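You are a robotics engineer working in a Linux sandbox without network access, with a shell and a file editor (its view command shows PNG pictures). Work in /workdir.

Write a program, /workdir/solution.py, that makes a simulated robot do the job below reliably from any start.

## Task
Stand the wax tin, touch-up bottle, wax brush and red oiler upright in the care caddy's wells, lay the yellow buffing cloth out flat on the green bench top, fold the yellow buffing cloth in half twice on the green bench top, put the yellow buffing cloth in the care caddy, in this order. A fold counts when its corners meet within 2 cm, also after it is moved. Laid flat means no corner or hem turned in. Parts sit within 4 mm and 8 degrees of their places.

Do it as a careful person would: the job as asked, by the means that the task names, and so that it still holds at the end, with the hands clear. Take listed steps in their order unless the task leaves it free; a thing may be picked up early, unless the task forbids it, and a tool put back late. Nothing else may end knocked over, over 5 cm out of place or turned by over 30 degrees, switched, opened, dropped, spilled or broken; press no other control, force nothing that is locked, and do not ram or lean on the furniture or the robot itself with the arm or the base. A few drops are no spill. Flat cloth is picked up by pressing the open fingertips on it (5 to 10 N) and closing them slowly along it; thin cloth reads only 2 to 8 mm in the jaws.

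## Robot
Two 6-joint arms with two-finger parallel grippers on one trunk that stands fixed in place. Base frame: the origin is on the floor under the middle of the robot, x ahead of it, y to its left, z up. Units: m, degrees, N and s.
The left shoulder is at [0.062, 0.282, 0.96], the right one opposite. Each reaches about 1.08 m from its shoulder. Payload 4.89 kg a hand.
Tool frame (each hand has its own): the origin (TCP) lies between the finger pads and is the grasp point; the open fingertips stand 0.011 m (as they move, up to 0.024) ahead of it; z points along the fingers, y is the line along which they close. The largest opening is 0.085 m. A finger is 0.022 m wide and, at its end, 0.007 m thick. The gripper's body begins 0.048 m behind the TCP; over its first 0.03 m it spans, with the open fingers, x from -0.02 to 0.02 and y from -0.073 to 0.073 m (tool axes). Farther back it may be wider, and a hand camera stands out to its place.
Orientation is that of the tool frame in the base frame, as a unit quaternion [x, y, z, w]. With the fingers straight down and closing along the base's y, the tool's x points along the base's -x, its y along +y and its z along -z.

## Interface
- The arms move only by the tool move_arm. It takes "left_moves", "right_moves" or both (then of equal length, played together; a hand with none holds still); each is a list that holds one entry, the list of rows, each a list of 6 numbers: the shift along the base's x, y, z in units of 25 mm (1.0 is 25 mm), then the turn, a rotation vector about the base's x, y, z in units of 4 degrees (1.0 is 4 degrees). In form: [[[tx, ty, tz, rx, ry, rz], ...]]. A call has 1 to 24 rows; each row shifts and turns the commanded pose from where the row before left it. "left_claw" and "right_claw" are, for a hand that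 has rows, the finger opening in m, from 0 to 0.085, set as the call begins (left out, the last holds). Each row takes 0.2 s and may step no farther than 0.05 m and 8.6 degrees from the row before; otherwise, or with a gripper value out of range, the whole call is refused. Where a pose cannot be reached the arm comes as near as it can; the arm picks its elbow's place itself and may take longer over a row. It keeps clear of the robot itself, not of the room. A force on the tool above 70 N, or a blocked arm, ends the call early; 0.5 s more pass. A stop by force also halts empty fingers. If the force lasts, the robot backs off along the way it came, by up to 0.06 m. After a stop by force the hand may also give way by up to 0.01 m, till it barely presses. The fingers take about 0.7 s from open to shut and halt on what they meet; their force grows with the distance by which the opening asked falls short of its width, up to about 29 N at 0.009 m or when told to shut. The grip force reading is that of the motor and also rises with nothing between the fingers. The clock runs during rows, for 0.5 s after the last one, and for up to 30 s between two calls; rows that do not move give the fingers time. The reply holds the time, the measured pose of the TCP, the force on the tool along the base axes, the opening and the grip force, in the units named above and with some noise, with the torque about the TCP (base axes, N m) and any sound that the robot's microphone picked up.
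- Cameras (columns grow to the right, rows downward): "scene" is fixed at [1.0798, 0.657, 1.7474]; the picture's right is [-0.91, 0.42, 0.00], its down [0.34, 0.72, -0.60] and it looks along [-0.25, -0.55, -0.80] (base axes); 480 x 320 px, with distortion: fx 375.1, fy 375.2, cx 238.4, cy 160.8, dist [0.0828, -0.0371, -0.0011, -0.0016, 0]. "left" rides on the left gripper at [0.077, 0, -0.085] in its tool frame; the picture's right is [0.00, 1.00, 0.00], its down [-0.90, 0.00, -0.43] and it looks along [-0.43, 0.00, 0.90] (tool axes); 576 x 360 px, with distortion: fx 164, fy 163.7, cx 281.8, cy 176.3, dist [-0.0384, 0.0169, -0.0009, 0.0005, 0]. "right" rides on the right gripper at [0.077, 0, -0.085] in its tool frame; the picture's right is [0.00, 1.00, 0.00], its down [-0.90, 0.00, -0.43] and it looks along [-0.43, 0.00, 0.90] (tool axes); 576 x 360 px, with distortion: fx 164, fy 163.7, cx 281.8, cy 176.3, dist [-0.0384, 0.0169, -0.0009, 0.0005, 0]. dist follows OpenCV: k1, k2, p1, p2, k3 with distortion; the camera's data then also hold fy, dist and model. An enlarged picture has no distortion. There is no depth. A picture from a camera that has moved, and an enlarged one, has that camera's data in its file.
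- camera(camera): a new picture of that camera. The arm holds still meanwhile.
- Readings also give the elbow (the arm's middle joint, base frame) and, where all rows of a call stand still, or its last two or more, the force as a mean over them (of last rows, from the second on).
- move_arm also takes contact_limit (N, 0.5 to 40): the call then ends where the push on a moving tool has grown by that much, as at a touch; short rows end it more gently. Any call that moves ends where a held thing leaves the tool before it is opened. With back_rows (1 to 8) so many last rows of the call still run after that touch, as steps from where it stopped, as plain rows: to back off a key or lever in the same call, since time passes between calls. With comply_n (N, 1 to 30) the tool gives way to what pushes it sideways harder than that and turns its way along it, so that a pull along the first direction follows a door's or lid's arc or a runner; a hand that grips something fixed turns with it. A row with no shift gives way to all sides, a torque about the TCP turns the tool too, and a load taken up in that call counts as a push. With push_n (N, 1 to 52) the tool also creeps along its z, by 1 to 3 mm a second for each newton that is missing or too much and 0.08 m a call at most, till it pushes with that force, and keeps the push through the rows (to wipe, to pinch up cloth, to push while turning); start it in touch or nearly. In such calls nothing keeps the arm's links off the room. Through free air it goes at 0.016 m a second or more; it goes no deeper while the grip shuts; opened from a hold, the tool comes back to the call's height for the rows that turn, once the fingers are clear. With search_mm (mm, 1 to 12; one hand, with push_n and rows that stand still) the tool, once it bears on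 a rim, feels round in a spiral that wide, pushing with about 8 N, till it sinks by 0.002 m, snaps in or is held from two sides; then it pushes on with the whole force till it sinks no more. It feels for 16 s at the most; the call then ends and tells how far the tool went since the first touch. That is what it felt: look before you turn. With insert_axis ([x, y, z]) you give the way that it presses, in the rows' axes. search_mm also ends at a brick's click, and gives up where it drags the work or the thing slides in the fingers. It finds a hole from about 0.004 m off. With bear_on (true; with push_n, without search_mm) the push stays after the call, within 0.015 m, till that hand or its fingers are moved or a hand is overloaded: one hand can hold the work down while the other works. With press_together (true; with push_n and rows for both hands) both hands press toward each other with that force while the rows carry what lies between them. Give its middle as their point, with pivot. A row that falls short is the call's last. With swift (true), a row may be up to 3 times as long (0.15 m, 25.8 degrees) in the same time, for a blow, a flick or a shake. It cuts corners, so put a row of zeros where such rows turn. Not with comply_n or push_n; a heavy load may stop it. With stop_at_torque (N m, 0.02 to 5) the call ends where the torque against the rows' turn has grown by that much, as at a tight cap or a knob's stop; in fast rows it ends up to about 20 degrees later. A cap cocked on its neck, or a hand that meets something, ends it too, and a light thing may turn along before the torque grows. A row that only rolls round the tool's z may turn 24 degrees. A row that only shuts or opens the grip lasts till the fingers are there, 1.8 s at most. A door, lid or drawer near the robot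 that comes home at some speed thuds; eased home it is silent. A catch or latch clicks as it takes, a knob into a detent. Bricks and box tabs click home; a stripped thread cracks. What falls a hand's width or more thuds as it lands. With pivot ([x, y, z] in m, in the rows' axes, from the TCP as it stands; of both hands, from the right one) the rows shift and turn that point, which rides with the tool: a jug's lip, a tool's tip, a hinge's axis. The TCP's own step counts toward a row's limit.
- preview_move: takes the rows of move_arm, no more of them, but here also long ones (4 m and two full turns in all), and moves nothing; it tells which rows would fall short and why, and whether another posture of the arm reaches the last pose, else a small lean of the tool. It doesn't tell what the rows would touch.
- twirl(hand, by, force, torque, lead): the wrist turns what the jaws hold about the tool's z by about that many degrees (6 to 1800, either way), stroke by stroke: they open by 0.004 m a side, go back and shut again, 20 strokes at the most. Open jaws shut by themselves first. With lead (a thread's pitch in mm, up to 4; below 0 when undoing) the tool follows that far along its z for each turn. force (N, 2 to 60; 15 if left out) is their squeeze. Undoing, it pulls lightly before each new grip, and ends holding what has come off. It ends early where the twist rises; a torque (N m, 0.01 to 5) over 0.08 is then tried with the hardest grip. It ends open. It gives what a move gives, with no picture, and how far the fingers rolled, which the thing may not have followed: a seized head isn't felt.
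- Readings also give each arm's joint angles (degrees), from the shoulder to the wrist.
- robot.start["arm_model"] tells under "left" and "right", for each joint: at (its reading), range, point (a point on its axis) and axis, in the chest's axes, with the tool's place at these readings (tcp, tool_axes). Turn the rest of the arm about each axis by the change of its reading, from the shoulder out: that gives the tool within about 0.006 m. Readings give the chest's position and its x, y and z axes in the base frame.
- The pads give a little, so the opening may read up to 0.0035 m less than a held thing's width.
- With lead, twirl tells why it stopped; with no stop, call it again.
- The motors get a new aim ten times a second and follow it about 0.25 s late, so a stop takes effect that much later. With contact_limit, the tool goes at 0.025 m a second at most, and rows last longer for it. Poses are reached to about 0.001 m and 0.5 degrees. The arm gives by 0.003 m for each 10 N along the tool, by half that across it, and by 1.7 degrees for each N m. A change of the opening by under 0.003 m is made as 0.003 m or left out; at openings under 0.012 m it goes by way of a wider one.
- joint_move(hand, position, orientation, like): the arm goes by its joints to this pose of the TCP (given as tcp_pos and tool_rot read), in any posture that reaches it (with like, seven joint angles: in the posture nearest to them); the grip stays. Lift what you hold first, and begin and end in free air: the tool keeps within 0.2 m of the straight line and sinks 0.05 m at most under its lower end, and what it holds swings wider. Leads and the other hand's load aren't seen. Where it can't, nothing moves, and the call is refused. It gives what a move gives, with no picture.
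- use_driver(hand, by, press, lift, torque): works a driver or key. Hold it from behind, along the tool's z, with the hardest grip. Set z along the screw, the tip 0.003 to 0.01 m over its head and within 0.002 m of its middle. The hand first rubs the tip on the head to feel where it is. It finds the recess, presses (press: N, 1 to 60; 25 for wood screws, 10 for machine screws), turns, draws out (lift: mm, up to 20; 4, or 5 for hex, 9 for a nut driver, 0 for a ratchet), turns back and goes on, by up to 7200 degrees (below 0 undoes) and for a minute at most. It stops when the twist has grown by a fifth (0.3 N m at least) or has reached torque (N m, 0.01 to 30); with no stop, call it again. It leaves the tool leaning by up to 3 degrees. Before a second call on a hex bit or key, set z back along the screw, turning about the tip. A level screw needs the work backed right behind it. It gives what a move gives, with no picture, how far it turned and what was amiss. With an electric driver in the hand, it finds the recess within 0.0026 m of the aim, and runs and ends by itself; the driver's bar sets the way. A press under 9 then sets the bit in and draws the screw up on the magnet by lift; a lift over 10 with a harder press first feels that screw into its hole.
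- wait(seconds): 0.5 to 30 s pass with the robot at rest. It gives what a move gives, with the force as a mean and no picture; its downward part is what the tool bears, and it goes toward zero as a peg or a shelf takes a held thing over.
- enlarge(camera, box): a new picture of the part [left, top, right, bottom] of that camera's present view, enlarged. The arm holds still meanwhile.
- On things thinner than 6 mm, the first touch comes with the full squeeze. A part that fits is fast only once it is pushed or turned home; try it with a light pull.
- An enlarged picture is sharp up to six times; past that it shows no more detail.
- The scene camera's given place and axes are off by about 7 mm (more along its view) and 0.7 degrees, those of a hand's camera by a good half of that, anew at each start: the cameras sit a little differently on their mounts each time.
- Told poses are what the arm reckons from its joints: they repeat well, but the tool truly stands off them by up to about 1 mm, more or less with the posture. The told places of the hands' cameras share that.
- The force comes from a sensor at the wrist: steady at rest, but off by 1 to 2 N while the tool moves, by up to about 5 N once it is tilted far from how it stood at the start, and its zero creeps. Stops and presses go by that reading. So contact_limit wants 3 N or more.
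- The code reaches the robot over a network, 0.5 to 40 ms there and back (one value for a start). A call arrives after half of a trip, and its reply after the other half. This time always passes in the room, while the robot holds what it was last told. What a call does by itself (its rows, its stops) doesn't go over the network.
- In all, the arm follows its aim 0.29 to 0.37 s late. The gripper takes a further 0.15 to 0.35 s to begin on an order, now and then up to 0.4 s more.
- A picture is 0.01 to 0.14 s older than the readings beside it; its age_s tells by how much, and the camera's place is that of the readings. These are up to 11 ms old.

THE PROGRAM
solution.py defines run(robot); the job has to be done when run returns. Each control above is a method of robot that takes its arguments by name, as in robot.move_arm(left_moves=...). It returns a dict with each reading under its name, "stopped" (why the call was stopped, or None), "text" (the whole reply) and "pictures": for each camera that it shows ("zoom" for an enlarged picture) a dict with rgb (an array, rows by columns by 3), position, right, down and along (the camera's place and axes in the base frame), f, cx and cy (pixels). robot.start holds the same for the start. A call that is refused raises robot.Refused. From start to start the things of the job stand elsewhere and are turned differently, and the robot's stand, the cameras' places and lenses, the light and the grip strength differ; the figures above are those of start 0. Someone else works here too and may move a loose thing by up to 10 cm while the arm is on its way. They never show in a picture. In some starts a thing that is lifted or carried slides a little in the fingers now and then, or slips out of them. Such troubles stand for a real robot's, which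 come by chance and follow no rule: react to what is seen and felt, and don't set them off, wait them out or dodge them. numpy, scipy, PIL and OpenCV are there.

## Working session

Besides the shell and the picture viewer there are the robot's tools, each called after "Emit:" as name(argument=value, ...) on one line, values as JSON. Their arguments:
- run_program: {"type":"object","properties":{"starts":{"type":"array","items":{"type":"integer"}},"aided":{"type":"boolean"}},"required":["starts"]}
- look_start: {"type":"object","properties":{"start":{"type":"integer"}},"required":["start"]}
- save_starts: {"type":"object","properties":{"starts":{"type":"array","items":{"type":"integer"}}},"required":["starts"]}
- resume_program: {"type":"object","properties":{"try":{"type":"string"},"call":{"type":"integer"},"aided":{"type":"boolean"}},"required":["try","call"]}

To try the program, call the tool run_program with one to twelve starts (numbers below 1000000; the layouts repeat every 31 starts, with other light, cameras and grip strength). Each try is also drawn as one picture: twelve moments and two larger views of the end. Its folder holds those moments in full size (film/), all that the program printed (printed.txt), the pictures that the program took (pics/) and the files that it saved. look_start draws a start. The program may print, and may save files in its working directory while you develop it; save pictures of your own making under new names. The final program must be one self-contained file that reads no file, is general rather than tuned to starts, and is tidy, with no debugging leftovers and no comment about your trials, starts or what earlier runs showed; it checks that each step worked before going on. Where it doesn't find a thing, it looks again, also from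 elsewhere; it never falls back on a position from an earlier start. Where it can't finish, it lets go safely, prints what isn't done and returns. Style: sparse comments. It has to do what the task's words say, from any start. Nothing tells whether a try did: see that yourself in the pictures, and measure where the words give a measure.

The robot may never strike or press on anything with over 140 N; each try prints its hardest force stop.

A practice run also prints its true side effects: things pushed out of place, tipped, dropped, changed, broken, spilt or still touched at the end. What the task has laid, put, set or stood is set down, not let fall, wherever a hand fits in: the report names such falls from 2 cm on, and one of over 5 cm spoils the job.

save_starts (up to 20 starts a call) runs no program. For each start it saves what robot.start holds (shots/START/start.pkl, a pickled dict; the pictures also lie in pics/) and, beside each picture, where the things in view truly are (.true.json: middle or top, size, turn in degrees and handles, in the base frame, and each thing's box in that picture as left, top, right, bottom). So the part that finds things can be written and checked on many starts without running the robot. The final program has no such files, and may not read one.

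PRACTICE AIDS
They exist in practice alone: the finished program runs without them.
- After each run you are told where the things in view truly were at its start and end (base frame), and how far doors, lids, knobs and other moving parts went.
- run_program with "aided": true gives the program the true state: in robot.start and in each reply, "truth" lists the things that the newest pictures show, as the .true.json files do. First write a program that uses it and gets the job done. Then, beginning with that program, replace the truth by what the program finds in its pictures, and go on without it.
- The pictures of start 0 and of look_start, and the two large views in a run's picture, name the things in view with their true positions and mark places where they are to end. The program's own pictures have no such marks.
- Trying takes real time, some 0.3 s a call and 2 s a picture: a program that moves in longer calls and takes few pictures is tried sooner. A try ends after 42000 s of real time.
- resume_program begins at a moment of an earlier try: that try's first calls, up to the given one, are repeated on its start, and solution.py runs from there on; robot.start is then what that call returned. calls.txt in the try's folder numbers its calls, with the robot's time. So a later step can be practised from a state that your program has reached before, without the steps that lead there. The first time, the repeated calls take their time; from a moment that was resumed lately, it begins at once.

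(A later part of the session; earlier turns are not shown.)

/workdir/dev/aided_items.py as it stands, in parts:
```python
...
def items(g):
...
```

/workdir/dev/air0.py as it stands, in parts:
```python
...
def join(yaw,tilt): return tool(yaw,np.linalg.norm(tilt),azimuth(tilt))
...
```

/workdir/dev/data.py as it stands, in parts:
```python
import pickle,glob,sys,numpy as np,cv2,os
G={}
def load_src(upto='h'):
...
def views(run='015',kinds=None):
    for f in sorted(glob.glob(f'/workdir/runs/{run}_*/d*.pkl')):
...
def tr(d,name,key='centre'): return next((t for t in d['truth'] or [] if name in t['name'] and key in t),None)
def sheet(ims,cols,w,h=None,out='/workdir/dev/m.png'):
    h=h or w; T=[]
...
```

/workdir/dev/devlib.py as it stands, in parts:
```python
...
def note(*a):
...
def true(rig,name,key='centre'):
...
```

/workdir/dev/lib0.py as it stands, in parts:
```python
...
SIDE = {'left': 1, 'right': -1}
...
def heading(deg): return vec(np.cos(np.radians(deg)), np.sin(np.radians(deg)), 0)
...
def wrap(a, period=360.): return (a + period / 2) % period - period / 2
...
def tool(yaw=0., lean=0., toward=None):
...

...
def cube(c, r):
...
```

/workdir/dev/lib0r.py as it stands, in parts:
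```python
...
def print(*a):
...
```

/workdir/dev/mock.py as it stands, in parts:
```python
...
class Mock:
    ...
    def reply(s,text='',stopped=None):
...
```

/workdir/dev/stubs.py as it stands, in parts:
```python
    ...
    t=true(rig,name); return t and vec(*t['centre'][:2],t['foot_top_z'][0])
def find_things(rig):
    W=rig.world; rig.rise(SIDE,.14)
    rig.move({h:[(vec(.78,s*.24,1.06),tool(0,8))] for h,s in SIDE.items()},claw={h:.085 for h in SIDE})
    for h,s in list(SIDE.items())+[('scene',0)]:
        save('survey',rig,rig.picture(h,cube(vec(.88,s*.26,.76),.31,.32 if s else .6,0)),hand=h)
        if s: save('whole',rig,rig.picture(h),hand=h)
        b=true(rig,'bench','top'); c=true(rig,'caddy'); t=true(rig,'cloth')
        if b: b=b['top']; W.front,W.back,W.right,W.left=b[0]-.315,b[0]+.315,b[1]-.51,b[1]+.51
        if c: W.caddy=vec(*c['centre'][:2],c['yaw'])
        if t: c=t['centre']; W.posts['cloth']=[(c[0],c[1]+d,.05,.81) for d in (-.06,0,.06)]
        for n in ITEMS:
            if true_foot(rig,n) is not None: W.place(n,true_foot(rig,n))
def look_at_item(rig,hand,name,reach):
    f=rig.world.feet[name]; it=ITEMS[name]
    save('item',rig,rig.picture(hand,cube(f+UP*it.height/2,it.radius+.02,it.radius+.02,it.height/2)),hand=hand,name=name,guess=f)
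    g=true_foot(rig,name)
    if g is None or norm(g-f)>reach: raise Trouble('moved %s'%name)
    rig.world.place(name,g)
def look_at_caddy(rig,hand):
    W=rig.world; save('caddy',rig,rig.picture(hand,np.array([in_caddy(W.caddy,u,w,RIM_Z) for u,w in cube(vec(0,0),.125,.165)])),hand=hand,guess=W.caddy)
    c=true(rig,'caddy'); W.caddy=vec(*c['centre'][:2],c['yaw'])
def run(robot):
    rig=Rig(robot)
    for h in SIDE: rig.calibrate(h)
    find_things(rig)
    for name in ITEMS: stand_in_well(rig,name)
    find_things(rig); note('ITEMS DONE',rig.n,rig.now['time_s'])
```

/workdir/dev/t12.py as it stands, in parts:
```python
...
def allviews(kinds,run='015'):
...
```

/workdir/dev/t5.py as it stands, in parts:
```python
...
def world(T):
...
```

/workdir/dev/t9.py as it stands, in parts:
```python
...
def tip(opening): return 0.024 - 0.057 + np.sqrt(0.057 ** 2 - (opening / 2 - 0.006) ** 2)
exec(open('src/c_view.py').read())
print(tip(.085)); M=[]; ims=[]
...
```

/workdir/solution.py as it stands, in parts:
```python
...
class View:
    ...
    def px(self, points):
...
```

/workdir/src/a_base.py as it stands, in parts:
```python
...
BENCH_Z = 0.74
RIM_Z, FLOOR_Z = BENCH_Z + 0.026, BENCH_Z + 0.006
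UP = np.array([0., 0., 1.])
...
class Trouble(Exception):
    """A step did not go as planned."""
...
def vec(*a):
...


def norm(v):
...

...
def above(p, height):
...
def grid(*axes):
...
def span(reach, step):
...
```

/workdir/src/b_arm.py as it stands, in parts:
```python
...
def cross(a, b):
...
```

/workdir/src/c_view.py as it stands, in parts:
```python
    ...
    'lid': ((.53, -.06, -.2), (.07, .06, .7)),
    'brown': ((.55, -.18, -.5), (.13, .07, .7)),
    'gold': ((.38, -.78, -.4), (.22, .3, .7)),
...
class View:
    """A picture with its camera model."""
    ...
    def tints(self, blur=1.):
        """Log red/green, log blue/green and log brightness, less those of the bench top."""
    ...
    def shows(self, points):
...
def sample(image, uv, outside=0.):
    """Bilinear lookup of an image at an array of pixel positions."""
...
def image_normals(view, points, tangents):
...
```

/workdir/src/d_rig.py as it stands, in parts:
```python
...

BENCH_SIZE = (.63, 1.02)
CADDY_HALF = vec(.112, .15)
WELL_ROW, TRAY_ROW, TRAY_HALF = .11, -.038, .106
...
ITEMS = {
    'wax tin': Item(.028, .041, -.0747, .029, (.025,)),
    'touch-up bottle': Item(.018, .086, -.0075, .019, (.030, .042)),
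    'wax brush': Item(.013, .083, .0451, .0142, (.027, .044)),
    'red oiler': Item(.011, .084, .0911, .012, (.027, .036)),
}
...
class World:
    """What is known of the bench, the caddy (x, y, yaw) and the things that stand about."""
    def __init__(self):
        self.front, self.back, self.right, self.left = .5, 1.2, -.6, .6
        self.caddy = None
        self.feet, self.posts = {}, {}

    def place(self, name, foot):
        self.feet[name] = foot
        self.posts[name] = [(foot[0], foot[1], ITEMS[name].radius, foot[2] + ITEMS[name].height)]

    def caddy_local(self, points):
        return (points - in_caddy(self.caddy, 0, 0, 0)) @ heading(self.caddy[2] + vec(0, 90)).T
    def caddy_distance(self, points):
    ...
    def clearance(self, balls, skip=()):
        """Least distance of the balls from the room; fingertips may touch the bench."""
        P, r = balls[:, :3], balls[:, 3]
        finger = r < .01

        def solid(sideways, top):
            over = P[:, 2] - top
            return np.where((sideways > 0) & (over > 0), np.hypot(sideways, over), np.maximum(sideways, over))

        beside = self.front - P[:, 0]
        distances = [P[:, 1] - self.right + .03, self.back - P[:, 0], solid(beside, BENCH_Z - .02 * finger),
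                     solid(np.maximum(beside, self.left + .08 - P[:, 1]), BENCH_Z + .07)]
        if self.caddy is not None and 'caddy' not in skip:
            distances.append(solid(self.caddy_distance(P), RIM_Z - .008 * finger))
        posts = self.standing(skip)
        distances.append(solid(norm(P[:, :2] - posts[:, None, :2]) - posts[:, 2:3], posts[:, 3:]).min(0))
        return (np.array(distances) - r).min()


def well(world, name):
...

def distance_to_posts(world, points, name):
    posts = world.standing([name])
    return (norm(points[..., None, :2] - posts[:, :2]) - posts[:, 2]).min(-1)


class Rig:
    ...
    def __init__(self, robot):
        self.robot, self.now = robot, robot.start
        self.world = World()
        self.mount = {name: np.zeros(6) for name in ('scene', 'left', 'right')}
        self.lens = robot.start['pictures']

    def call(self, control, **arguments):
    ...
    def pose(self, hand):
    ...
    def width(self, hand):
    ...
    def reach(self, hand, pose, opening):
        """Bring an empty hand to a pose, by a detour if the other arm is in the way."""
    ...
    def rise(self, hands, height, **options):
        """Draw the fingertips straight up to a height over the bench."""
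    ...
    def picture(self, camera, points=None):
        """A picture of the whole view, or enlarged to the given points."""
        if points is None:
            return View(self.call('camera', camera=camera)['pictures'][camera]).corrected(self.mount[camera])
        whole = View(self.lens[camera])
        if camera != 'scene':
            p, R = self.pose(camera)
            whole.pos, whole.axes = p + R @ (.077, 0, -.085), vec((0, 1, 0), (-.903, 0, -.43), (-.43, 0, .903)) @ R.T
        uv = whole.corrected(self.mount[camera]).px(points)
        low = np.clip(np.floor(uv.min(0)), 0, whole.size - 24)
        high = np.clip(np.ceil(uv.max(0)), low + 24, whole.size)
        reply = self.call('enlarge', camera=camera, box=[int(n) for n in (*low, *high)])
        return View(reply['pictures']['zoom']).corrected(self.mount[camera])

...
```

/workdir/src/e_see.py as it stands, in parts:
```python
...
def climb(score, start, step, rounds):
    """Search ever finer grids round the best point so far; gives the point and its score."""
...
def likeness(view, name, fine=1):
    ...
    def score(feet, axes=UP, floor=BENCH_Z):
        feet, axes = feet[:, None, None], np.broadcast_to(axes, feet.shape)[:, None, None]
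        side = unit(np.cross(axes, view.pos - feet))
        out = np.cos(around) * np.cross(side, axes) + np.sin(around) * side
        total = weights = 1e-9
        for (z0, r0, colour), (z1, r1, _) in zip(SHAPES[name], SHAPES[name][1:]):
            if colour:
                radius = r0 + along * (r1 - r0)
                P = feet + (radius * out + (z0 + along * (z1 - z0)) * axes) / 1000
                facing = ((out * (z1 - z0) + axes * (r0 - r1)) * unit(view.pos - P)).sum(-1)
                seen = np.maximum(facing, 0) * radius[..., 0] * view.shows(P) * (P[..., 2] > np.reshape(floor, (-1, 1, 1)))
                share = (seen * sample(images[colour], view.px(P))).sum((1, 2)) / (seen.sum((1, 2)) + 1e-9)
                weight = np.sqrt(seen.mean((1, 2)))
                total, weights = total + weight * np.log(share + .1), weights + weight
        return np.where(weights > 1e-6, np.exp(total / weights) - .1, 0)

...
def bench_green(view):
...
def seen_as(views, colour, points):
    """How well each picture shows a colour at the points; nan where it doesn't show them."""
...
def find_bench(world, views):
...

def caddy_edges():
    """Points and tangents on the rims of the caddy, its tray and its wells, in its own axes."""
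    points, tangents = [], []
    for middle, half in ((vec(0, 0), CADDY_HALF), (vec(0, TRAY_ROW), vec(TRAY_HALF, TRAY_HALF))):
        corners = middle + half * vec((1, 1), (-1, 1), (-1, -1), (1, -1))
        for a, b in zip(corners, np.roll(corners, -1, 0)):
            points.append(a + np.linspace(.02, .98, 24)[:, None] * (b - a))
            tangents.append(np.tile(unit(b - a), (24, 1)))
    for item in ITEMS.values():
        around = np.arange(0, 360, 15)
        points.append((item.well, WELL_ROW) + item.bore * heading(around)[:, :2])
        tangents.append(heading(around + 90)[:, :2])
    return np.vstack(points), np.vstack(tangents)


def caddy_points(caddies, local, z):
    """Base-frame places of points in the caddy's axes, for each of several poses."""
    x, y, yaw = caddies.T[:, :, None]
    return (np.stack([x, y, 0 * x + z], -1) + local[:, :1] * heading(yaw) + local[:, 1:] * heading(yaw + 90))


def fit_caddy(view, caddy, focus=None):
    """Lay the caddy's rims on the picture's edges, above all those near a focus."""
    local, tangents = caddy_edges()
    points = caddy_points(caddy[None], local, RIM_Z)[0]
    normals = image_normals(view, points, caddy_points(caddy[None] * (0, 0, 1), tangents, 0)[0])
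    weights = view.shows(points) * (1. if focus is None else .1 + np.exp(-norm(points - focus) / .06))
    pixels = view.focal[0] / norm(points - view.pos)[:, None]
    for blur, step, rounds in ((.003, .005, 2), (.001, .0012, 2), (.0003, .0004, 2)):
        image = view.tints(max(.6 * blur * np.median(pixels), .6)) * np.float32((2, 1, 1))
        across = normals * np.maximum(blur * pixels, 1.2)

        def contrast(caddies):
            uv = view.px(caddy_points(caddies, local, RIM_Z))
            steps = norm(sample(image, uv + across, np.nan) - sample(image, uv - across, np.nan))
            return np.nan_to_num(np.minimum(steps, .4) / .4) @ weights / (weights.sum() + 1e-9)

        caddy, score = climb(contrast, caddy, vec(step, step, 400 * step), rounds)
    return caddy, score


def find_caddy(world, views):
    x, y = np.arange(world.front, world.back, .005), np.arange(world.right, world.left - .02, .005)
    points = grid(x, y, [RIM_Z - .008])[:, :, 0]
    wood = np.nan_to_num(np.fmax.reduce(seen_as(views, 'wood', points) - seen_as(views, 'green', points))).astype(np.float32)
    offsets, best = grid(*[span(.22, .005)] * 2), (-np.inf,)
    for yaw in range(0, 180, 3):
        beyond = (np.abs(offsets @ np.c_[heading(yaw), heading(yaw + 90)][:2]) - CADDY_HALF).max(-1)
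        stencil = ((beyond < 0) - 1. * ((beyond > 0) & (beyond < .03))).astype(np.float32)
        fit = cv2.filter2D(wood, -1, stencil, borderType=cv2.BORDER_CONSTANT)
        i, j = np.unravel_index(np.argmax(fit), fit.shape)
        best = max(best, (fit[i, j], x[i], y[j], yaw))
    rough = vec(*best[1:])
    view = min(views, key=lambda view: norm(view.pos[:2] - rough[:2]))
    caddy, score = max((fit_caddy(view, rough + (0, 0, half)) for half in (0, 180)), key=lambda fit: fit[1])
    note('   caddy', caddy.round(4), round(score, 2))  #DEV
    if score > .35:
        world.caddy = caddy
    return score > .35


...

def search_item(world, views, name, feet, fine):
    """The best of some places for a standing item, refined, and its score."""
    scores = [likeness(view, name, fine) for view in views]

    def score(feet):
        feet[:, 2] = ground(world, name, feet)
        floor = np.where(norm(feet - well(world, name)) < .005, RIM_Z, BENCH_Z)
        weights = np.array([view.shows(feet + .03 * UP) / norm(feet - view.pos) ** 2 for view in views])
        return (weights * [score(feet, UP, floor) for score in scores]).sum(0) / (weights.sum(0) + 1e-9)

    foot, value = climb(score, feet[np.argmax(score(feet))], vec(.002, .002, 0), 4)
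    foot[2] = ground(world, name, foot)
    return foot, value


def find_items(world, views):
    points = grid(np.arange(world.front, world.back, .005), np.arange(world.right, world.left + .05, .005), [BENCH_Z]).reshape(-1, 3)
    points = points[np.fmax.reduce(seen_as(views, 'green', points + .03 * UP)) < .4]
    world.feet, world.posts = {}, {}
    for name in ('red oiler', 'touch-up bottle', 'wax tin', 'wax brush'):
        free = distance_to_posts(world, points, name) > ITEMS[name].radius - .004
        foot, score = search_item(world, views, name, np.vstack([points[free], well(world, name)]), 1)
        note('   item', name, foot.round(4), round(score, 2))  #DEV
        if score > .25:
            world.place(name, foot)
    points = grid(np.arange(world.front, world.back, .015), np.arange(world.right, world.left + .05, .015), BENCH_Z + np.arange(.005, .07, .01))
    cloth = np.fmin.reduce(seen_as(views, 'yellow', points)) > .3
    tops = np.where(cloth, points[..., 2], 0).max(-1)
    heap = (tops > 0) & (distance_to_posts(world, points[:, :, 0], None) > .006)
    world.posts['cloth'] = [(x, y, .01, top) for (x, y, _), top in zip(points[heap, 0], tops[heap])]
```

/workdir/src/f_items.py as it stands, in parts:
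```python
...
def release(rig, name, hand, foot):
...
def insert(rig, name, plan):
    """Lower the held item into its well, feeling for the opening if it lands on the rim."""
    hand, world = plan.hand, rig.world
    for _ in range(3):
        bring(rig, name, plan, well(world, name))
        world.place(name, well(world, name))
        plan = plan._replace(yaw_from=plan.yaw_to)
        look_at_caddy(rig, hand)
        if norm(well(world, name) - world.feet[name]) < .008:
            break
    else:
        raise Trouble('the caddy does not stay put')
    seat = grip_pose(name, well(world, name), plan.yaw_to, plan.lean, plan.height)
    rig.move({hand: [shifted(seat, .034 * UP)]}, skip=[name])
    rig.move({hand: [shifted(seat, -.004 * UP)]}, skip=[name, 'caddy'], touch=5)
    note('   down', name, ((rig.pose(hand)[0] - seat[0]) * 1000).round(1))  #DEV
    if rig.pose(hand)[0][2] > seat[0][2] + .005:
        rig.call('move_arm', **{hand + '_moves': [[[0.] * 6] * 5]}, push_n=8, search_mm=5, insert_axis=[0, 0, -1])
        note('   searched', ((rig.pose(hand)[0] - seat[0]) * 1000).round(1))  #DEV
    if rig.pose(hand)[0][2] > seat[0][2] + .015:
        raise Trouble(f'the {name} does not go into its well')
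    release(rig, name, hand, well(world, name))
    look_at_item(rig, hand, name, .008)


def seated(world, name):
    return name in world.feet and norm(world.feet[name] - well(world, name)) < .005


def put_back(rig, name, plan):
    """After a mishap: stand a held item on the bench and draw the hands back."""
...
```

View /workdir/dev/m.png

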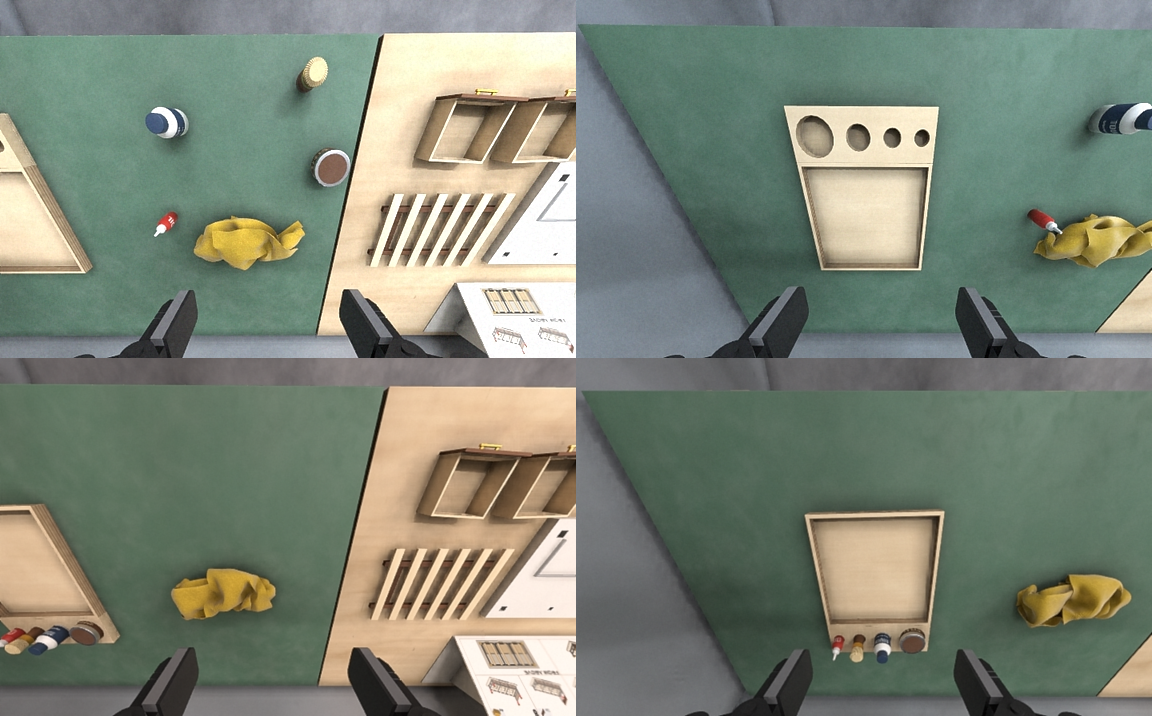

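```bash
cd /workdir; python3 - <<'E'
s=open('src/e_see.py').read()
s=s.replace("return np.nan_to_num(np.minimum(steps, .4) / .4) @ weights / (weights.sum() + 1e-9)","return np.nan_to_num(steps / (steps + .4)) @ weights / (weights.sum() + 1e-9)")
s=s.replace('''        floor = np.where(norm(feet - well(world, name)) < .005, RIM_Z, BENCH_Z)
        weights = np.array([view.shows(feet + .03 * UP) / norm(feet - view.pos) ** 2 for view in views])
        return (weights * [score(feet, UP, floor) for score in scores]).sum(0) / (weights.sum(0) + 1e-9)
''','''        home = norm(feet - well(world, name)) < .005
        odds = np.where(home | (world.caddy_distance(feet) > ITEMS[name].radius / 2), 1, .7)
        weights = np.array([view.shows(feet + .03 * UP) / norm(feet - view.pos) ** 2 for view in views])
        values = [score(feet, UP, np.where(home, RIM_Z, BENCH_Z)) for score in scores]
        return odds * (weights * values).sum(0) / (weights.sum(0) + 1e-9)
''')
open('src/e_see.py','w').write(s)
s=open('src/d_rig.py').read()
s=s.replace("BENCH_SIZE = (.63, 1.02)","BENCH_SIZE = (.65, 1.04)").replace("self.right + .03, self.back","self.right + .02, self.back").replace("self.left + .08 - P","self.left + .07 - P")
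open('src/d_rig.py','w').write(s)
E
cd dev; cat > t14.py <<'E'
from t12 import *
import sys
D=list(allviews(['survey'])); WS=[]
for a,b in zip(D[::2],D[1::2]):
    V=[a['v'],b['v']]; W=World(); find_bench(W,V); find_caddy(W,V); WS.append(W)
src=open('/workdir/src/e_see.py').read()
for ex,br in ((.5,((.55,-.18,-.5),(.13,.07,.7))),(.8,((.55,-.18,-.5),(.13,.07,.7))),(.5,((.52,-.18,-.7),(.17,.08,.7))),(.8,((.52,-.18,-.7),(.17,.08,.7))),(1,((.52,-.18,-.7),(.17,.08,.7)))):
    exec(src.replace('np.sqrt(seen.mean((1, 2)))','seen.mean((1,2))**%s'%ex),G); G['COLOURS']['brown']=br; R={n:[] for n in ITEMS}
    for W,a,b in zip(WS,D[::2],D[1::2]):
        V=[a['v'],b['v']]; T=lambda n,k='centre':tr(a,n,k) or tr(b,n,k)
        P=grid(np.arange(W.front,W.back,.005),np.arange(W.right,W.left+.05,.005),[BENCH_Z]).reshape(-1,3); P=P[np.fmax.reduce(seen_as(V,'green',P+.03*UP))<.4]
        for n in ITEMS:
            f=vec(*T(n)['centre'][:2],.74); near=norm((P-f)[:,:2])<.035
            R[n].append((G['search_item'](W,V,n,np.vstack([P[near],f]),1)[1],G['search_item'](W,V,n,P[~near],1)[1]))
    print(ex,br[0],' | '.join('%s true min %.2f false max %.2f ratio min %.2f'%(n[-5:],np.min(np.array(r)[:,0]),np.max(np.array(r)[:,1]),min(x/y for x,y in r)) for n,r in R.items()))
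E
python3 -W ignore t14.py
cat > t15.py <<'E'
from t12 import *
R=[]; rng=np.random.default_rng(0); names=list(ITEMS)
for d in allviews(['caddy']):
    c=tr(d,'caddy'); C=vec(*c['centre'][:2],c['yaw']); p,Rt,w=d['poses'][d['hand']]; n=min(names,key=lambda n:abs(2*ITEMS[n].radius-w))
    W=World(); W.caddy=C; f=well(W,n); a=[fit_caddy(d['v'],C+rng.uniform(-1,1,3)*(.007,.007,2),f) for _ in range(2)]; E=[]
    for x,s in a: W.caddy=x; E.append((well(W,n)-f)*1000)
    bad=fit_caddy(d['v'],C+(.04,.03,10),f)[1]
    R.append([*(E[0]@Rt)[:2],norm(E[0]-E[1]),wrap(a[0][0][2]-C[2]),a[0][1],bad])
    if norm(E[0])>2 or R[-1][2]>.6: print(d['id'],n,np.round(R[-1],2))
R=np.array(R); np.set_printoptions(precision=2,suppress=True); print(len(R),R.mean(0),R.std(0),R.min(0),R.max(0),sep='\n')
E
python3 -W ignore t15.py
```

```text
0.5 (0.55, -0.18, -0.5) x tin true min 0.39 false max 0.16 ratio min 2.94 | ottle true min 0.41 false max 0.30 ratio min 1.44 | brush true min 0.23 false max 0.30 ratio min 0.88 | oiler true min 0.29 false max 0.28 ratio min 1.26
0.8 (0.55, -0.18, -0.5) x tin true min 0.42 false max 0.17 ratio min 2.80 | ottle true min 0.41 false max 0.27 ratio min 1.62 | brush true min 0.25 false max 0.30 ratio min 0.88 | oiler true min 0.26 false max 0.27 ratio min 1.24
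0.5 (0.52, -0.18, -0.7) x tin true min 0.43 false max 0.16 ratio min 2.95 | ottle true min 0.41 false max 0.30 ratio min 1.44 | brush true min 0.30 false max 0.35 ratio min 0.99 | oiler true min 0.29 false max 0.28 ratio min 1.26
0.8 (0.52, -0.18, -0.7) x tin true min 0.45 false max 0.17 ratio min 2.80 | ottle true min 0.41 false max 0.27 ratio min 1.62 | brush true min 0.31 false max 0.35 ratio min 0.97 | oiler true min 0.26 false max 0.27 ratio min 1.24
1 (0.52, -0.18, -0.7) x tin true min 0.46 false max 0.20 ratio min 2.71 | ottle true min 0.40 false max 0.26 ratio min 1.64 | brush true min 0.32 false max 0.36 ratio min 0.97 | oiler true min 0.24 false max 0.27 ratio min 1.28
32/d08 wax tin [ 1.84  0.54  0.09 -0.08  0.43  0.25]
32/d16 wax brush [-0.14  0.15  2.7  -0.32  0.35  0.24]
32/d20 wax brush [ 2.13  1.31  2.22 -0.37  0.4   0.27]
32/d26 red oiler [ 1.48  1.81  0.2  -0.45  0.43  0.31]
39/d16 wax brush [-7.12  1.33  6.42 -0.08  0.32  0.18]
41/d15 wax tin [2.41 0.63 0.11 0.59 0.35 0.21]
43/d08 wax tin [ 1.68 -0.95  0.15 -0.22  0.39  0.21]
43/d12 touch-up bottle [ 2.45 -0.3   0.09 -0.14  0.38  0.24]
43/d16 wax brush [ 2.32  0.1   0.5  -0.58  0.41  0.25]
43/d20 red oiler [ 1.96  0.49  0.07 -0.57  0.45  0.24]
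45/d27 red oiler [ 1.89 -0.3   0.18 -0.16  0.5   0.27]
46/d08 wax tin [2.17 1.04 0.17 0.08 0.37 0.24]
46/d16 red oiler [ 2.14  0.58  0.13 -0.4   0.41  0.24]
46/d20 red oiler [-4.16  0.45  0.26 -0.26  0.35  0.23]
48/d08 wax tin [1.51 2.16 0.06 0.62 0.52 0.18]
50
[0.85 0.4  0.35 0.02 0.43 0.23]
[1.52 0.82 0.99 0.45 0.06 0.03]
[-7.12 -0.95  0.02 -1.    0.32  0.15]
[2.45 2.16 6.42 0.96 0.53 0.31]
```

```bash
cd /workdir/dev; python3 - <<'E'
from t12 import *
ims=[]
for d in allviews(['caddy']):
    if d['id'] in ('39/d16','46/d20','43/d12','48/d08'):
        v=d['v']; c=tr(d,'caddy'); C=vec(*c['centre'][:2],c['yaw']); im=cv2.resize(v.rgb,None,fx=1.5,fy=1.5,interpolation=cv2.INTER_CUBIC)
        for q in v.px(caddy_points(C[None],caddy_edges()[0],RIM_Z)[0]): cv2.circle(im,tuple(((q+.5)*1.5-.5).round().astype(int).tolist()),1,(255,0,255),-1)
        ims.append(im)
sheet(ims,2,864,537)
E
```

```text
(no output)
```

View /workdir/dev/m.png

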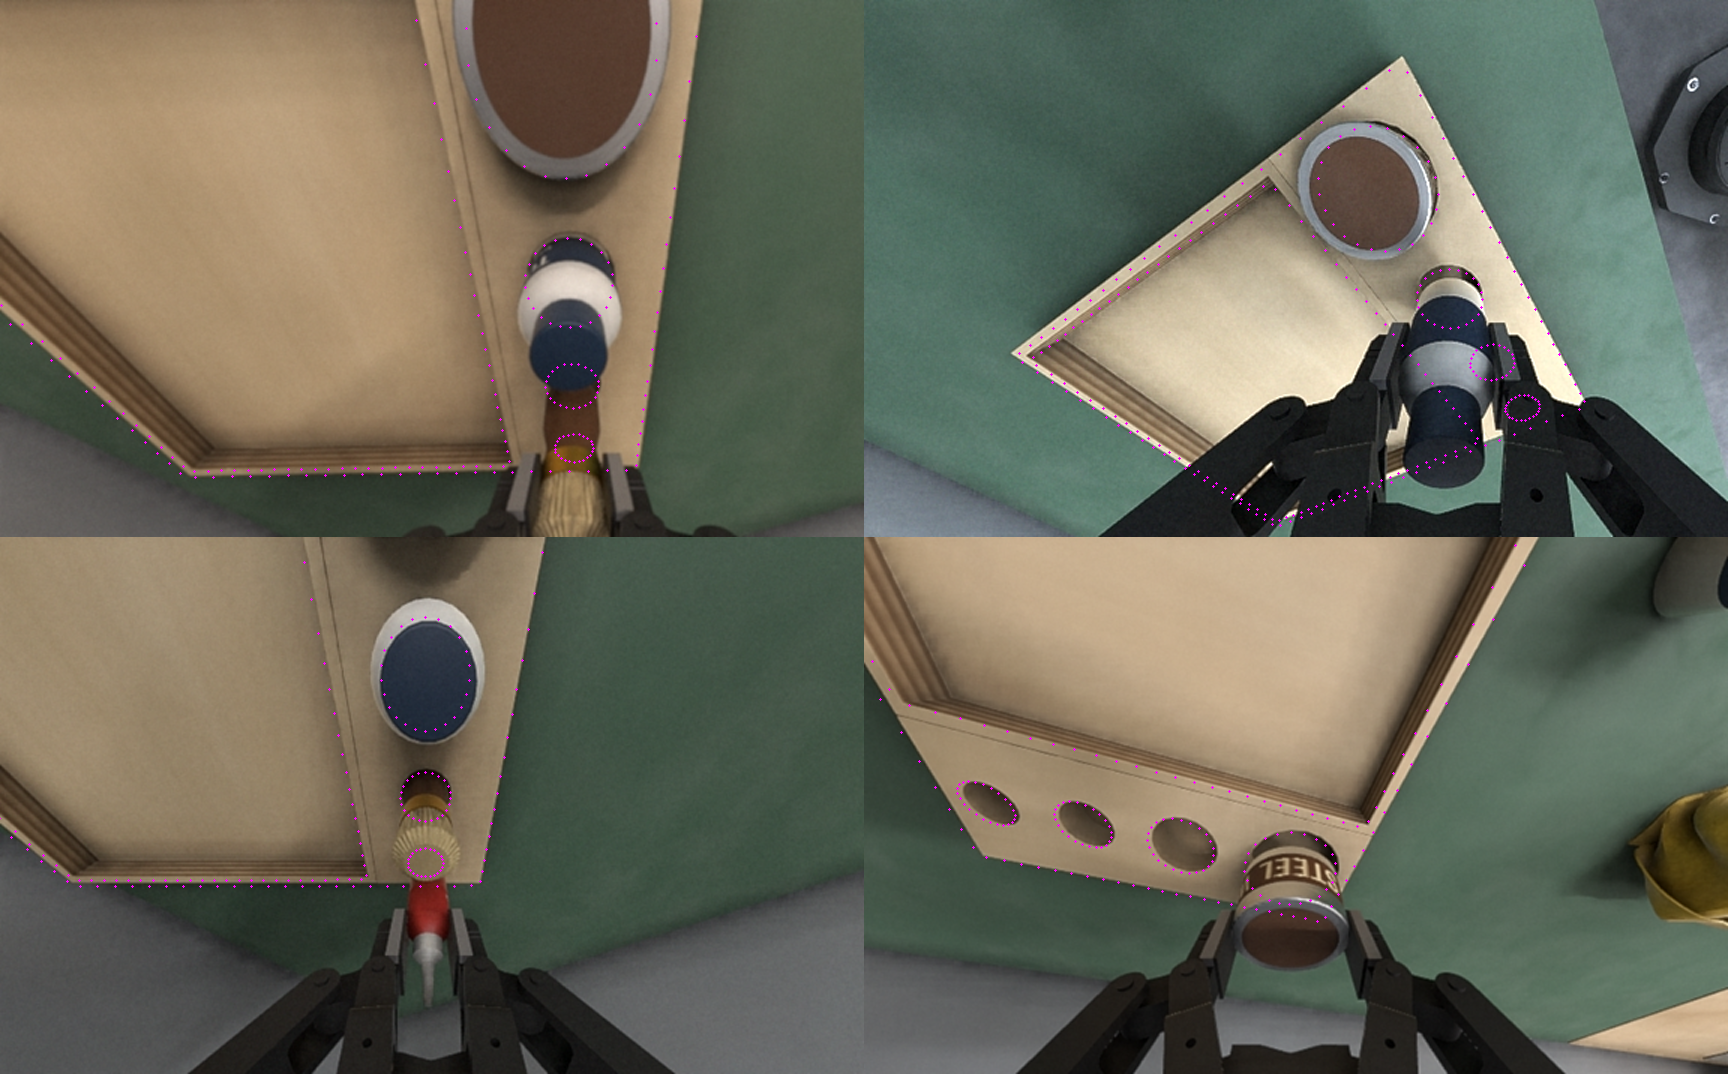

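```bash
cd /workdir; python3 - <<'E'
s=open('src/e_see.py').read()
a=s.index('def caddy_edges'); b=s.index('def find_caddy')
s=s[:a]+'''def caddy_edges():
    """Points on the caddy's outline, then on the rims of its hollows, and the way off the wood at each."""
    points, outward = [], []
    for middle, half, sign in ((vec(0, 0), CADDY_HALF, 1), (vec(0, TRAY_ROW), vec(TRAY_HALF, TRAY_HALF), -1)):
        for normal in heading(vec(0, 90, 180, 270))[:, :2]:
            points.append(middle + half * (normal + span(.96, .08)[:, None] * normal[::-1]))
            outward.append(np.tile(sign * normal, (len(points[-1]), 1)))
    for item in ITEMS.values():
        outward.append(-heading(np.arange(0, 360, 20))[:, :2])
        points.append((item.well, WELL_ROW) - item.bore * outward[-1])
    return np.vstack(points), np.vstack(outward)


def caddy_points(caddies, local, z):
    """Base-frame places of points in the caddy's axes, for each of several poses."""
    x, y, yaw = caddies.T[:, :, None]
    return np.stack([x, y, 0 * x], -1) + local[:, :1] * heading(yaw) + local[:, 1:] * heading(yaw + 90) + np.c_[z] * UP


def fit_caddy(view, caddy, focus=None):
    """Lay the caddy's edges on those of the picture, above all the ones near a focus."""
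    local, outward = caddy_edges()
    outer = (np.abs(local) - CADDY_HALF).max(1) > -.001
    outward = caddy_points(caddy[None] * (0, 0, 1), outward, 0)[0]
    facing = (outward * (view.pos - caddy_points(caddy[None], local, 0)[0])).sum(1) > 0
    z = np.where(outer & facing, BENCH_Z, RIM_Z)
    points = caddy_points(caddy[None], local, z)[0]
    normals = image_normals(view, points, np.cross(outward, UP))
    weights = view.shows(points) * (1. if focus is None else .1 + np.exp(-norm(points - focus) / .06))
    channels = np.where(outer[:, None], (2.5, 0, 0), (0, 0, 1.5))
    pixels = view.focal[0] / norm(points - view.pos)[:, None]
    for blur, step in ((.003, .005), (.001, .0012), (.0003, .0004)):
        image = view.tints(max(.6 * blur * np.median(pixels), .6))
        across = normals * np.maximum(blur * pixels, 1.2)

        def contrast(caddies):
            uv = view.px(caddy_points(caddies, local, z))
            steps = ((sample(image, uv - across, np.nan) - sample(image, uv + across, np.nan)) * channels).sum(-1)
            return np.nan_to_num(steps / (abs(steps) + .5)) @ weights / (weights.sum() + 1e-9)

        caddy, score = climb(contrast, caddy, vec(step, step, 400 * step), 2)
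    return caddy, score


'''+s[b:]
s=s.replace("np.sqrt(seen.mean((1, 2)))","seen.mean((1, 2)) ** .7")
open('src/e_see.py','w').write(s)
s=open('src/c_view.py').read()
s=s.replace("'brown': ((.55, -.18, -.5), (.13, .07, .7))","'brown': ((.53, -.18, -.65), (.16, .08, .7))")
open('src/c_view.py','w').write(s)
E
cd dev; python3 -W ignore t15.py; grep -h -c searched ../runs/015_*/log.txt | tr '\n' ' '; grep -h -E "down|searched" ../runs/015_*/log.txt | awk '{printf "%s; ", $0}' | tr -s ' ' | cut -c1-2500; ls ../runs/015_*start32/ ../runs/015_*start32/pics | head -30
```

```text
32/d08 wax tin [ 1.82  0.63  0.13 -0.08  0.38  0.07]
32/d12 touch-up bottle [ 2.27  0.98  0.1  -0.59  0.37  0.06]
32/d16 wax brush [ 2.32  0.48  0.06 -0.44  0.3   0.07]
32/d20 wax brush [ 2.33  1.13  0.23 -0.49  0.28  0.06]
32/d26 red oiler [ 1.6   1.63  0.06 -0.45  0.37  0.1 ]
35/d12 touch-up bottle [1.64 1.94 0.04 0.32 0.2  0.08]
39/d08 wax tin [1.05 1.77 0.19 0.58 0.3  0.06]
39/d12 touch-up bottle [1.11 1.94 0.03 0.54 0.22 0.07]
39/d16 wax brush [2.67 1.9  0.13 0.48 0.27 0.09]
39/d20 red oiler [1.7  1.96 0.14 0.42 0.34 0.08]
39/d24 red oiler [0.95 1.94 0.07 0.14 0.26 0.08]
41/d15 wax tin [2.26 0.8  0.17 0.23 0.31 0.06]
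41/d29 wax brush [2.11 0.82 0.36 0.05 0.27 0.06]
41/d33 red oiler [1.96 0.35 0.04 0.03 0.35 0.05]
43/d08 wax tin [ 1.67 -1.22  0.14 -0.34  0.28  0.07]
43/d12 touch-up bottle [ 2.42 -0.14  0.23 -0.3   0.25  0.06]
43/d16 wax brush [ 2.52  0.01  0.11 -0.62  0.29  0.11]
43/d20 red oiler [ 2.22  0.63  0.13 -0.45  0.38  0.1 ]
46/d08 wax tin [ 1.8   1.03  0.09 -0.08  0.33  0.06]
46/d16 red oiler [ 2.45  1.09  0.06 -0.12  0.28  0.08]
46/d20 red oiler [ 2.07  0.72  0.05 -0.26  0.31  0.07]
48/d08 wax tin [1.33 2.23 0.22 0.58 0.45 0.06]
50
[1.35 0.44 0.12 0.02 0.34 0.07]
[0.75 0.97 0.08 0.45 0.07 0.02]
[-0.26 -1.22  0.02 -0.92  0.2   0.03]
[2.67 2.23 0.36 0.76 0.46 0.12]
1 0 0 0 1 1 0 0 0 0 1 0  down wax tin [-0.1 0. -0.4]; down touch-up bottle [0.5 0.3 0.4]; down wax brush [ 0.1 -0.4 18.9]; searched [-6. 0.5 -1. ]; down wax brush [1.1 0.1 0.6]; down red oiler [ 0.3 -0.4 3.2]; down wax tin [ 0.7 -0.2 0. ]; down touch-up bottle [ 0.7 -0.1 0.8]; down wax brush [-0.1 -0. 0.4]; down red oiler [ 0. -0. 0.]; down wax tin [-0. 0.7 -0.4]; down touch-up bottle [ 0.4 -0.1 0.6]; down wax brush [-0.1 0. 0. ]; down red oiler [-0.5 0.6 -0.2]; down wax tin [ 0.4 -0.5 1.5]; down touch-up bottle [0. 0.2 0.8]; down wax brush [-0. 0.4 -0.3]; down red oiler [0.4 0.1 0. ]; down wax tin [ 0.3 -0.1 0.1]; down touch-up bottle [ 0.3 -0.2 0.4]; down wax brush [ 0.5 -0.1 -0. ]; down red oiler [ 0.2 -0.2 18.9]; searched [-5.4 2.7 -0.4]; down red oiler [-0. -0.1 0.1]; down wax tin [ 0.8 1.5 19.5]; searched [ 3.7 -4.7 20.1]; down touch-up bottle [-0.1 0.2 -0. ]; down wax brush [ 0.2 0.3 -0.3]; down red oiler [ 0. 0.2 -0.3]; down wax tin [0.6 0.2 0.6]; down touch-up bottle [0.8 0. 0.4]; down wax brush [0.1 0.2 0.5]; down red oiler [-0.2 -0.1 -0.3]; down wax tin [ 0.3 -0.4 -0.1]; down touch-up bottle [ 0.5 -0.3 -0.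 ]; down wax brush [ 0.5 -0.4 -0.1]; down red oiler [-0.4 -0.3 0.4]; down wax tin [0.4 0.5 0.1]; down touch-up bottle [ 0.6 0.5 -0. ]; down wax brush [ 0.1 -0. 1.7]; down red oiler [ 1. -0.1 0.2]; down wax tin [ 0.1 -0.3 0.3]; down touch-up bottle [-0.3 0.5 0.2]; down wax brush [-0.2 -0.2 -0.2]; down red oiler [0.4 0.4 0.7]; down wax tin [ 0.6 0.2 -0.3]; down touch-up bottle [ 1. -0.2 20.5]; searched [-0.2 1.3 0.9]; down wax brush [-0. 0.7 -0. ]; down red oiler [ 0.4 0.6 -0.7]; down wax tin [ 0.3 -0.3 -0.3]; down touch-up bottle [0.2 0.2 0.3]; down wax brush [ 0.4 -0.2 -0.5]; down red oiler [-0.1 -0.4 -0.1]; 
../runs/015_start32/:
calls.txt
d01.pkl
d02.pkl
d03.pkl
d04.pkl
d05.pkl
d06.pkl
d07.pkl
d08.pkl
d09.pkl
d10.pkl
d11.pkl
d12.pkl
d13.pkl
d14.pkl
d15.pkl
d16.pkl
d17.pkl
d18.pkl
d19.pkl
d20.pkl
d21.pkl
d22.pkl
d23.pkl
d24.pkl
d25.pkl
d26.pkl
d27.pkl
d28.pkl
```

```bash
cd /workdir; python3 - <<'E'
s=open('src/e_see.py').read()
s=s.replace('''    if score > .35:
        world.caddy = caddy
    return score > .35
''','''    if score > .2:
        world.caddy = caddy
    return score > .2
''')
s=s.replace('''    points = grid(np.arange(world.front, world.back, .005), np.arange(world.right, world.left + .05, .005), [BENCH_Z]).reshape(-1, 3)
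    points = points[np.fmax''','''    points = world.raster(.005, [BENCH_Z]).reshape(-1, 3)
    points = points[np.fmax''')
s=s.replace('''    points = grid(np.arange(world.front, world.back, .015), np.arange(world.right, world.left + .05, .015), BENCH_Z + np.arange(.005, .07, .01))
    cloth = np.fmin.reduce(seen_as(views, 'yellow', points)) > .3
    tops = np.where(cloth, points[..., 2], 0).max(-1)
''','''    points = world.raster(.015, BENCH_Z + np.arange(.005, .07, .01))
    tops = np.where(np.fmin.reduce(seen_as(views, 'yellow', points)) > .3, points[..., 2], 0).max(-1)
''')
s+='''

def find_things(rig):
    """Look over the bench with both hands, each time from other places, and find all that is on it."""
    world = rig.world
    rig.rise(SIDE, .14)
    for _ in range(3):
        world.surveys += 1
        middle = vec(.78, 0, 1.06) + .03 * heading(137 * world.surveys)
        views = []
        for offsets in ({'right': -.26, 'left': .26}, {'left': .46, 'right': 0}):
            for hand, y in offsets.items():
                rig.reach(hand, (middle + (0, y, 0), tool(0, 8)), .085)
            for hand, y in offsets.items():
                views.append(rig.picture(hand, cube(above(middle + (.1, y, 0), .02), .31, .32, 0)))
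                rig.green[hand] = views[-1].green = bench_green(views[-1])
                save('survey', rig, views[-1], hand=hand)  #DEV
        if find_bench(world, views) and find_caddy(world, views):
            return find_items(world, views)
    raise Trouble('the bench and the caddy are not to be seen')


def look_at_item(rig, hand, name, within):
    """Take a close look to place an item exactly; it has to be where it is thought to be."""
    world, item, foot = rig.world, ITEMS[name], rig.world.feet[name]
    view = rig.picture(hand, cube(foot + UP * item.height / 2, item.radius + .02, item.radius + .02, item.height / 2))
    found, score = search_item(world, [view], name, foot + grid(span(.016, .004), span(.016, .004), [0]).reshape(-1, 3), 3)
    save('item', rig, view, hand=hand, name=name, guess=foot)  #DEV
    note('   look', name, ((found - foot) * 1000).round(1), round(score, 2), off_truth(rig, name, found))  #DEV
    if score < (.2 if seated(world, name) else .35) or norm(found - foot) > within:
        raise Trouble(f'the {name} is not where it was')
    world.place(name, found)


def look_at_caddy(rig, hand, name):
    """Take a close look to place the caddy exactly, above all the well for an item."""
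    world = rig.world
    view = rig.picture(hand, caddy_points(world.caddy[None], cube(vec(0, 0), .125, .165), RIM_Z)[0])
    caddy, score = fit_caddy(view, world.caddy, well(world, name) + (RIM_Z - FLOOR_Z) * UP)
    save('caddy', rig, view, hand=hand, guess=world.caddy)  #DEV
    note('   caddy', ((caddy - world.caddy) * (1000, 1000, 1)).round(1), round(score, 2))  #DEV
    if score < .15:
        raise Trouble('the caddy is not where it was')
    inside = [other for other in ITEMS if seated(world, other)]
    world.caddy = caddy
    for other in inside:
        world.place(other, well(world, other))
'''
open('src/e_see.py','w').write(s)

s=open('src/d_rig.py').read()
s=s.replace('''        self.feet, self.posts = {}, {}

''','''        self.feet, self.posts = {}, {}
        self.surveys = 0

    def raster(self, step, heights):
        return grid(np.arange(self.front, self.back, step), np.arange(self.right, self.left + .04, step), heights)

''')
s=s.replace('''def distance_to_posts(''','''def seated(world, name):
    return name in world.feet and norm(world.feet[name] - well(world, name)) < .005


def distance_to_posts(''')
s=s.replace('''        self.mount = {name: np.zeros(6) for name in ('scene', 'left', 'right')}
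''','''        self.mount = {name: np.zeros(6) for name in ('scene', 'left', 'right')}
        self.green = dict.fromkeys(self.mount, 0.)
''')
s=s.replace("return View(self.call('camera', camera=camera)['pictures'][camera]).corrected","return View(self.call('camera', camera=camera)['pictures'][camera], self.green[camera]).corrected")
s=s.replace("return View(reply['pictures']['zoom']).corrected","return View(reply['pictures']['zoom'], self.green[camera]).corrected")
open('src/d_rig.py','w').write(s)

s=open('src/f_items.py').read()
s=s.replace('''def seated(world, name):
    return name in world.feet and norm(world.feet[name] - well(world, name)) < .005


''','')
s=s.replace('''        world.place(name, well(world, name))
        plan = plan._replace(yaw_from=plan.yaw_to)
        look_at_caddy(rig, hand)
        if norm(well(world, name) - world.feet[name]) < .008:
            break
''','''        aim = well(world, name)
        look_at_caddy(rig, hand, name)
        world.place(name, aim)
        plan = plan._replace(yaw_from=plan.yaw_to)
        if norm(well(world, name) - aim) < .008:
            break
''')
s=s.replace('''    release(rig, name, hand, well(world, name))
    look_at_item(rig, hand, name, .008)
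''','''    release(rig, name, hand, well(world, name))
    look_at_caddy(rig, hand, name)
    look_at_item(rig, hand, name, .005)
''')
s=s.replace("    note('   down', name, ((rig.pose(hand)[0] - seat[0]) * 1000).round(1))  #DEV","    note('   down', name, ((rig.pose(hand)[0] - seat[0]) * 1000).round(1), 'yaw %.0f' % plan.yaw_to)  #DEV")
open('src/f_items.py','w').write(s)
E
cat >> dev/devlib.py <<'E'
import pickle
_V=[]
def save(kind,rig,view,**k):
    _V.append(0); pickle.dump(dict(kind=kind,view=dict(view.__dict__),truth=rig.truth,poses={h:(*rig.pose(h),rig.width(h)) for h in SIDE},**k),open('d%02d.pkl'%len(_V),'wb'))
def off_truth(rig,name,foot):
    t=true(rig,name); return '' if not t else 'true '+str(((vec(*t['centre'][:2],t['foot_top_z'][0])-foot)*1000).round(1))
E
sed -i 's/^def find_things/def XX/' /dev/null; cat dev/mock.py | head -70; cat dev/mk2.py dev/mk3.py | head -80
```

```text
import sys,pickle,json,runpy,os,numpy as np
from scipy.spatial.transform import Rotation as Rot
L={}; exec(open('/workdir/dev/lib0.py').read(),L); exec(open('/workdir/dev/lib1.py').read(),L)
class Refused(Exception): pass
class Mock:
    Refused=Refused
    def __init__(s,n):
        s.start=pickle.load(open(f'/workdir/shots/{n}/start.pkl','rb')); T={}
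        for c in ['scene','left','right']:
            for t in json.load(open(f'/workdir/shots/{n}/pics/000_{c}.true.json'))['things']: T[(t['name'],'top' in t)]=t
        s.truth=list(T.values()); s.start['truth']=s.truth; s.t=0
        s.P={h:[np.array(s.start[h+'_tcp_pos']),Rot.from_quat(s.start[h+'_tool_rot']).as_matrix(),.085] for h in ('left','right')}
    def reply(s,text='',stopped=None):
        r=dict(s.start); r.pop('pictures'); r.update(text=text or 'time_s',stopped=stopped,time_s=round(s.t,1),pictures={})
        for h,(p,R,w) in s.P.items():
            q=L['joints'](h,p,R)
            r.update({h+'_tcp_pos':p.round(4).tolist(),h+'_tool_rot':Rot.from_matrix(R).as_quat().tolist(),h+'_grip_width':w,h+'_mean force':[0,0,0]})
        return r
    def move_arm(s,**k):
        hs=[h for h in s.P if h+'_moves' in k]; n=len(k[hs[0]+'_moves'][0]); assert 1<=n<=24 and all(len(k[h+'_moves'][0])==n for h in hs)
        for h in hs:
            a=np.array(k[h+'_moves'][0]); assert np.isfinite(a).all(); f=3 if k.get('swift') else 1
            if np.linalg.norm(a[:,:3],axis=1).max()>2*f or np.linalg.norm(a[:,3:],axis=1).max()>2.15*f: raise Refused('row too long')
            if h+'_claw' in k: assert 0<=k[h+'_claw']<=.085; s.P[h][2]=max(k[h+'_claw'],.002 if not hasattr(s,'wide') else s.wide)
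        s.t+=.5
        for i in range(n):
            s.t+=.2
            for h in hs:
                a=np.array(k[h+'_moves'][0][i]); p=s.P[h][0]+a[:3]*.025; R=Rot.from_rotvec(np.radians(a[3:]*4)).as_matrix()@s.P[h][1]
                q=L['joints'](h,p,R)
                if q is None or (q<L['LIMITS'][:,0]).any() or (q>L['LIMITS'][:,1]).any():
                    print('MOCK out of reach',h,p.round(3),R[:,2].round(2),q,'t',round(s.t,1)); return s.reply('out of reach')
                if (p+R[:,2]*L['tip'](s.P[h][2]))[2]<.7405 and a[2]<0:
                    if 'contact_limit' not in k: print('MOCK hit bench',h,p.round(3))
                    return s.reply('as much as was asked','touch')
                s.P[h][:2]=p,R
            A,B=[L['arm_balls'](h,*s.P[h]) for h in ('left','right')]
            d=(np.linalg.norm(A[:,None,:3]-B[:,:3],axis=2)-A[:,3:4]-B[:,3]).min()
            if d<.01 and i%4==0: print('MOCK arms close %.3f'%d,s.P['left'][0].round(2),s.P['right'][0].round(2))
        return s.reply()
    def camera(s,camera):
        d=dict(s.start['pictures'][camera])
        if camera!='scene':
            p,R,_=s.P[camera]; d.update(position=p+R@[.077,0,-.085],right=R[:,1],down=R@[-.903,0,-.43],along=R@[-.43,0,.903])
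            if hasattr(s,'poly'):
                import cv2,inspect
                names=[f.function for f in inspect.stack(0)]
                if 'calibrate' not in names:
                    v=L['View'](d); im=np.full_like(d['rgb'],(70,92,78)); poly=s.poly(names)
                    P=np.vstack([np.linspace(a,b,20) for a,b in zip(poly,np.roll(poly,-1,0))])
                    cv2.fillPoly(im,[(v.px(P)*16).astype(np.int32)],(190,155,50),cv2.LINE_AA,4); d['rgb']=im
        return dict(text='time_s',stopped=None,pictures={camera:d},truth=s.truth)
    def enlarge(s,camera,box):
        r=s.camera(camera); r['pictures']={'zoom':r['pictures'][camera]}; return r
    def wait(s,seconds): s.t+=seconds; return s.reply()
if __name__=='__main__':
    os.makedirs('/tmp/mock',exist_ok=True); os.chdir('/tmp/mock'); open('log.txt','w')
    G=runpy.run_path('/workdir/solution.py'); m=Mock(int(sys.argv[1]))
    if len(sys.argv)>2: G['run'].__globals__['m']=m; exec(open(sys.argv[2]).read() if os.path.exists(sys.argv[2]) else sys.argv[2],G['run'].__globals__)
    G['run'](m); print('sim',m.t)
_rel=release
def release(rig,name,hand,foot):
    t=true(rig,name); t['centre']=[*foot[:2],0]; t['foot_top_z']=[foot[2],0]; _rel(rig,name,hand,foot)
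_take=take
def take(rig,name,plan):
    m.wide=2*ITEMS[name].radius-.001; _take(rig,name,plan)
def save(*a,**k): pass
_rel=release
def release(rig,name,hand,foot):
    t=true(rig,name); t['centre']=[*foot[:2],0]; t['foot_top_z']=[foot[2],0]; _rel(rig,name,hand,foot)
_take=take
def take(rig,name,plan):
    m.wide=2*ITEMS[name].radius-.001; _take(rig,name,plan)
def save(*a,**k): pass
_S={'n':0}; _rp=Rig.__init__
def _init(self,r):
    global RIG; RIG=self; _rp(self,r)
Rig.__init__=_init
def _poly(names):
    if 'find_things' in names or 'stand_in_well' in names: return np.zeros((3,3))
    m.wide=.002; M=work_middle(RIG.world)+UP*.002; f=lambda *p:np.array([M+(x,y,0) for x,y in p]); L=.165
    if 'survey' in names:
        _S['n']+=1; _S['p']=[f((.1,.18),(.05,.1),(.06,-.05),(.13,-.05),(.15,.12)),f((L,L),(-L,L),(-L,-L),(.1,-L),(L,-.09)),f((L,L),(.1,L),(-L,.1),(-L,-L),(L,-L)),f((L,L),(-L,L),(-L,-L),(L,-L)),f((0,L),(-L,L),(-L,-L),(0,-L)),f((0,0),(-L,0),(-L,-L),(0,-L))][min(_S['n']-1,5)]
        t=true(RIG,'cloth'); t['own_corners']=(f((L,L),(-L,L),(-L,-L),(L,-L)) if _S['n']<6 else f((0,0),(0,0),(0,0),(0,0))).tolist(); t['lies_open']=.95 if _S['n']>3 else .5
    elif 'hanging_length' in names: T=RIG.tips('left'); return np.array([T,T+(-.04,.04,-.3),T+(0,0,-.44),T+(.04,-.04,-.3)])
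    elif 'draw_out' in names and 'pinch' not in names: _S['p']=f((-.05,-.08),(0,-.03),(0,.1),(-.1,.1),(-.1,-.03))
    return _S['p']
m.poly=_poly
_st=stretch
def stretch(rig,mid,turned):
    l=_st(rig,mid,turned); return .276 if turned else .386sed: couldn't edit /dev/null: not a regular file
```

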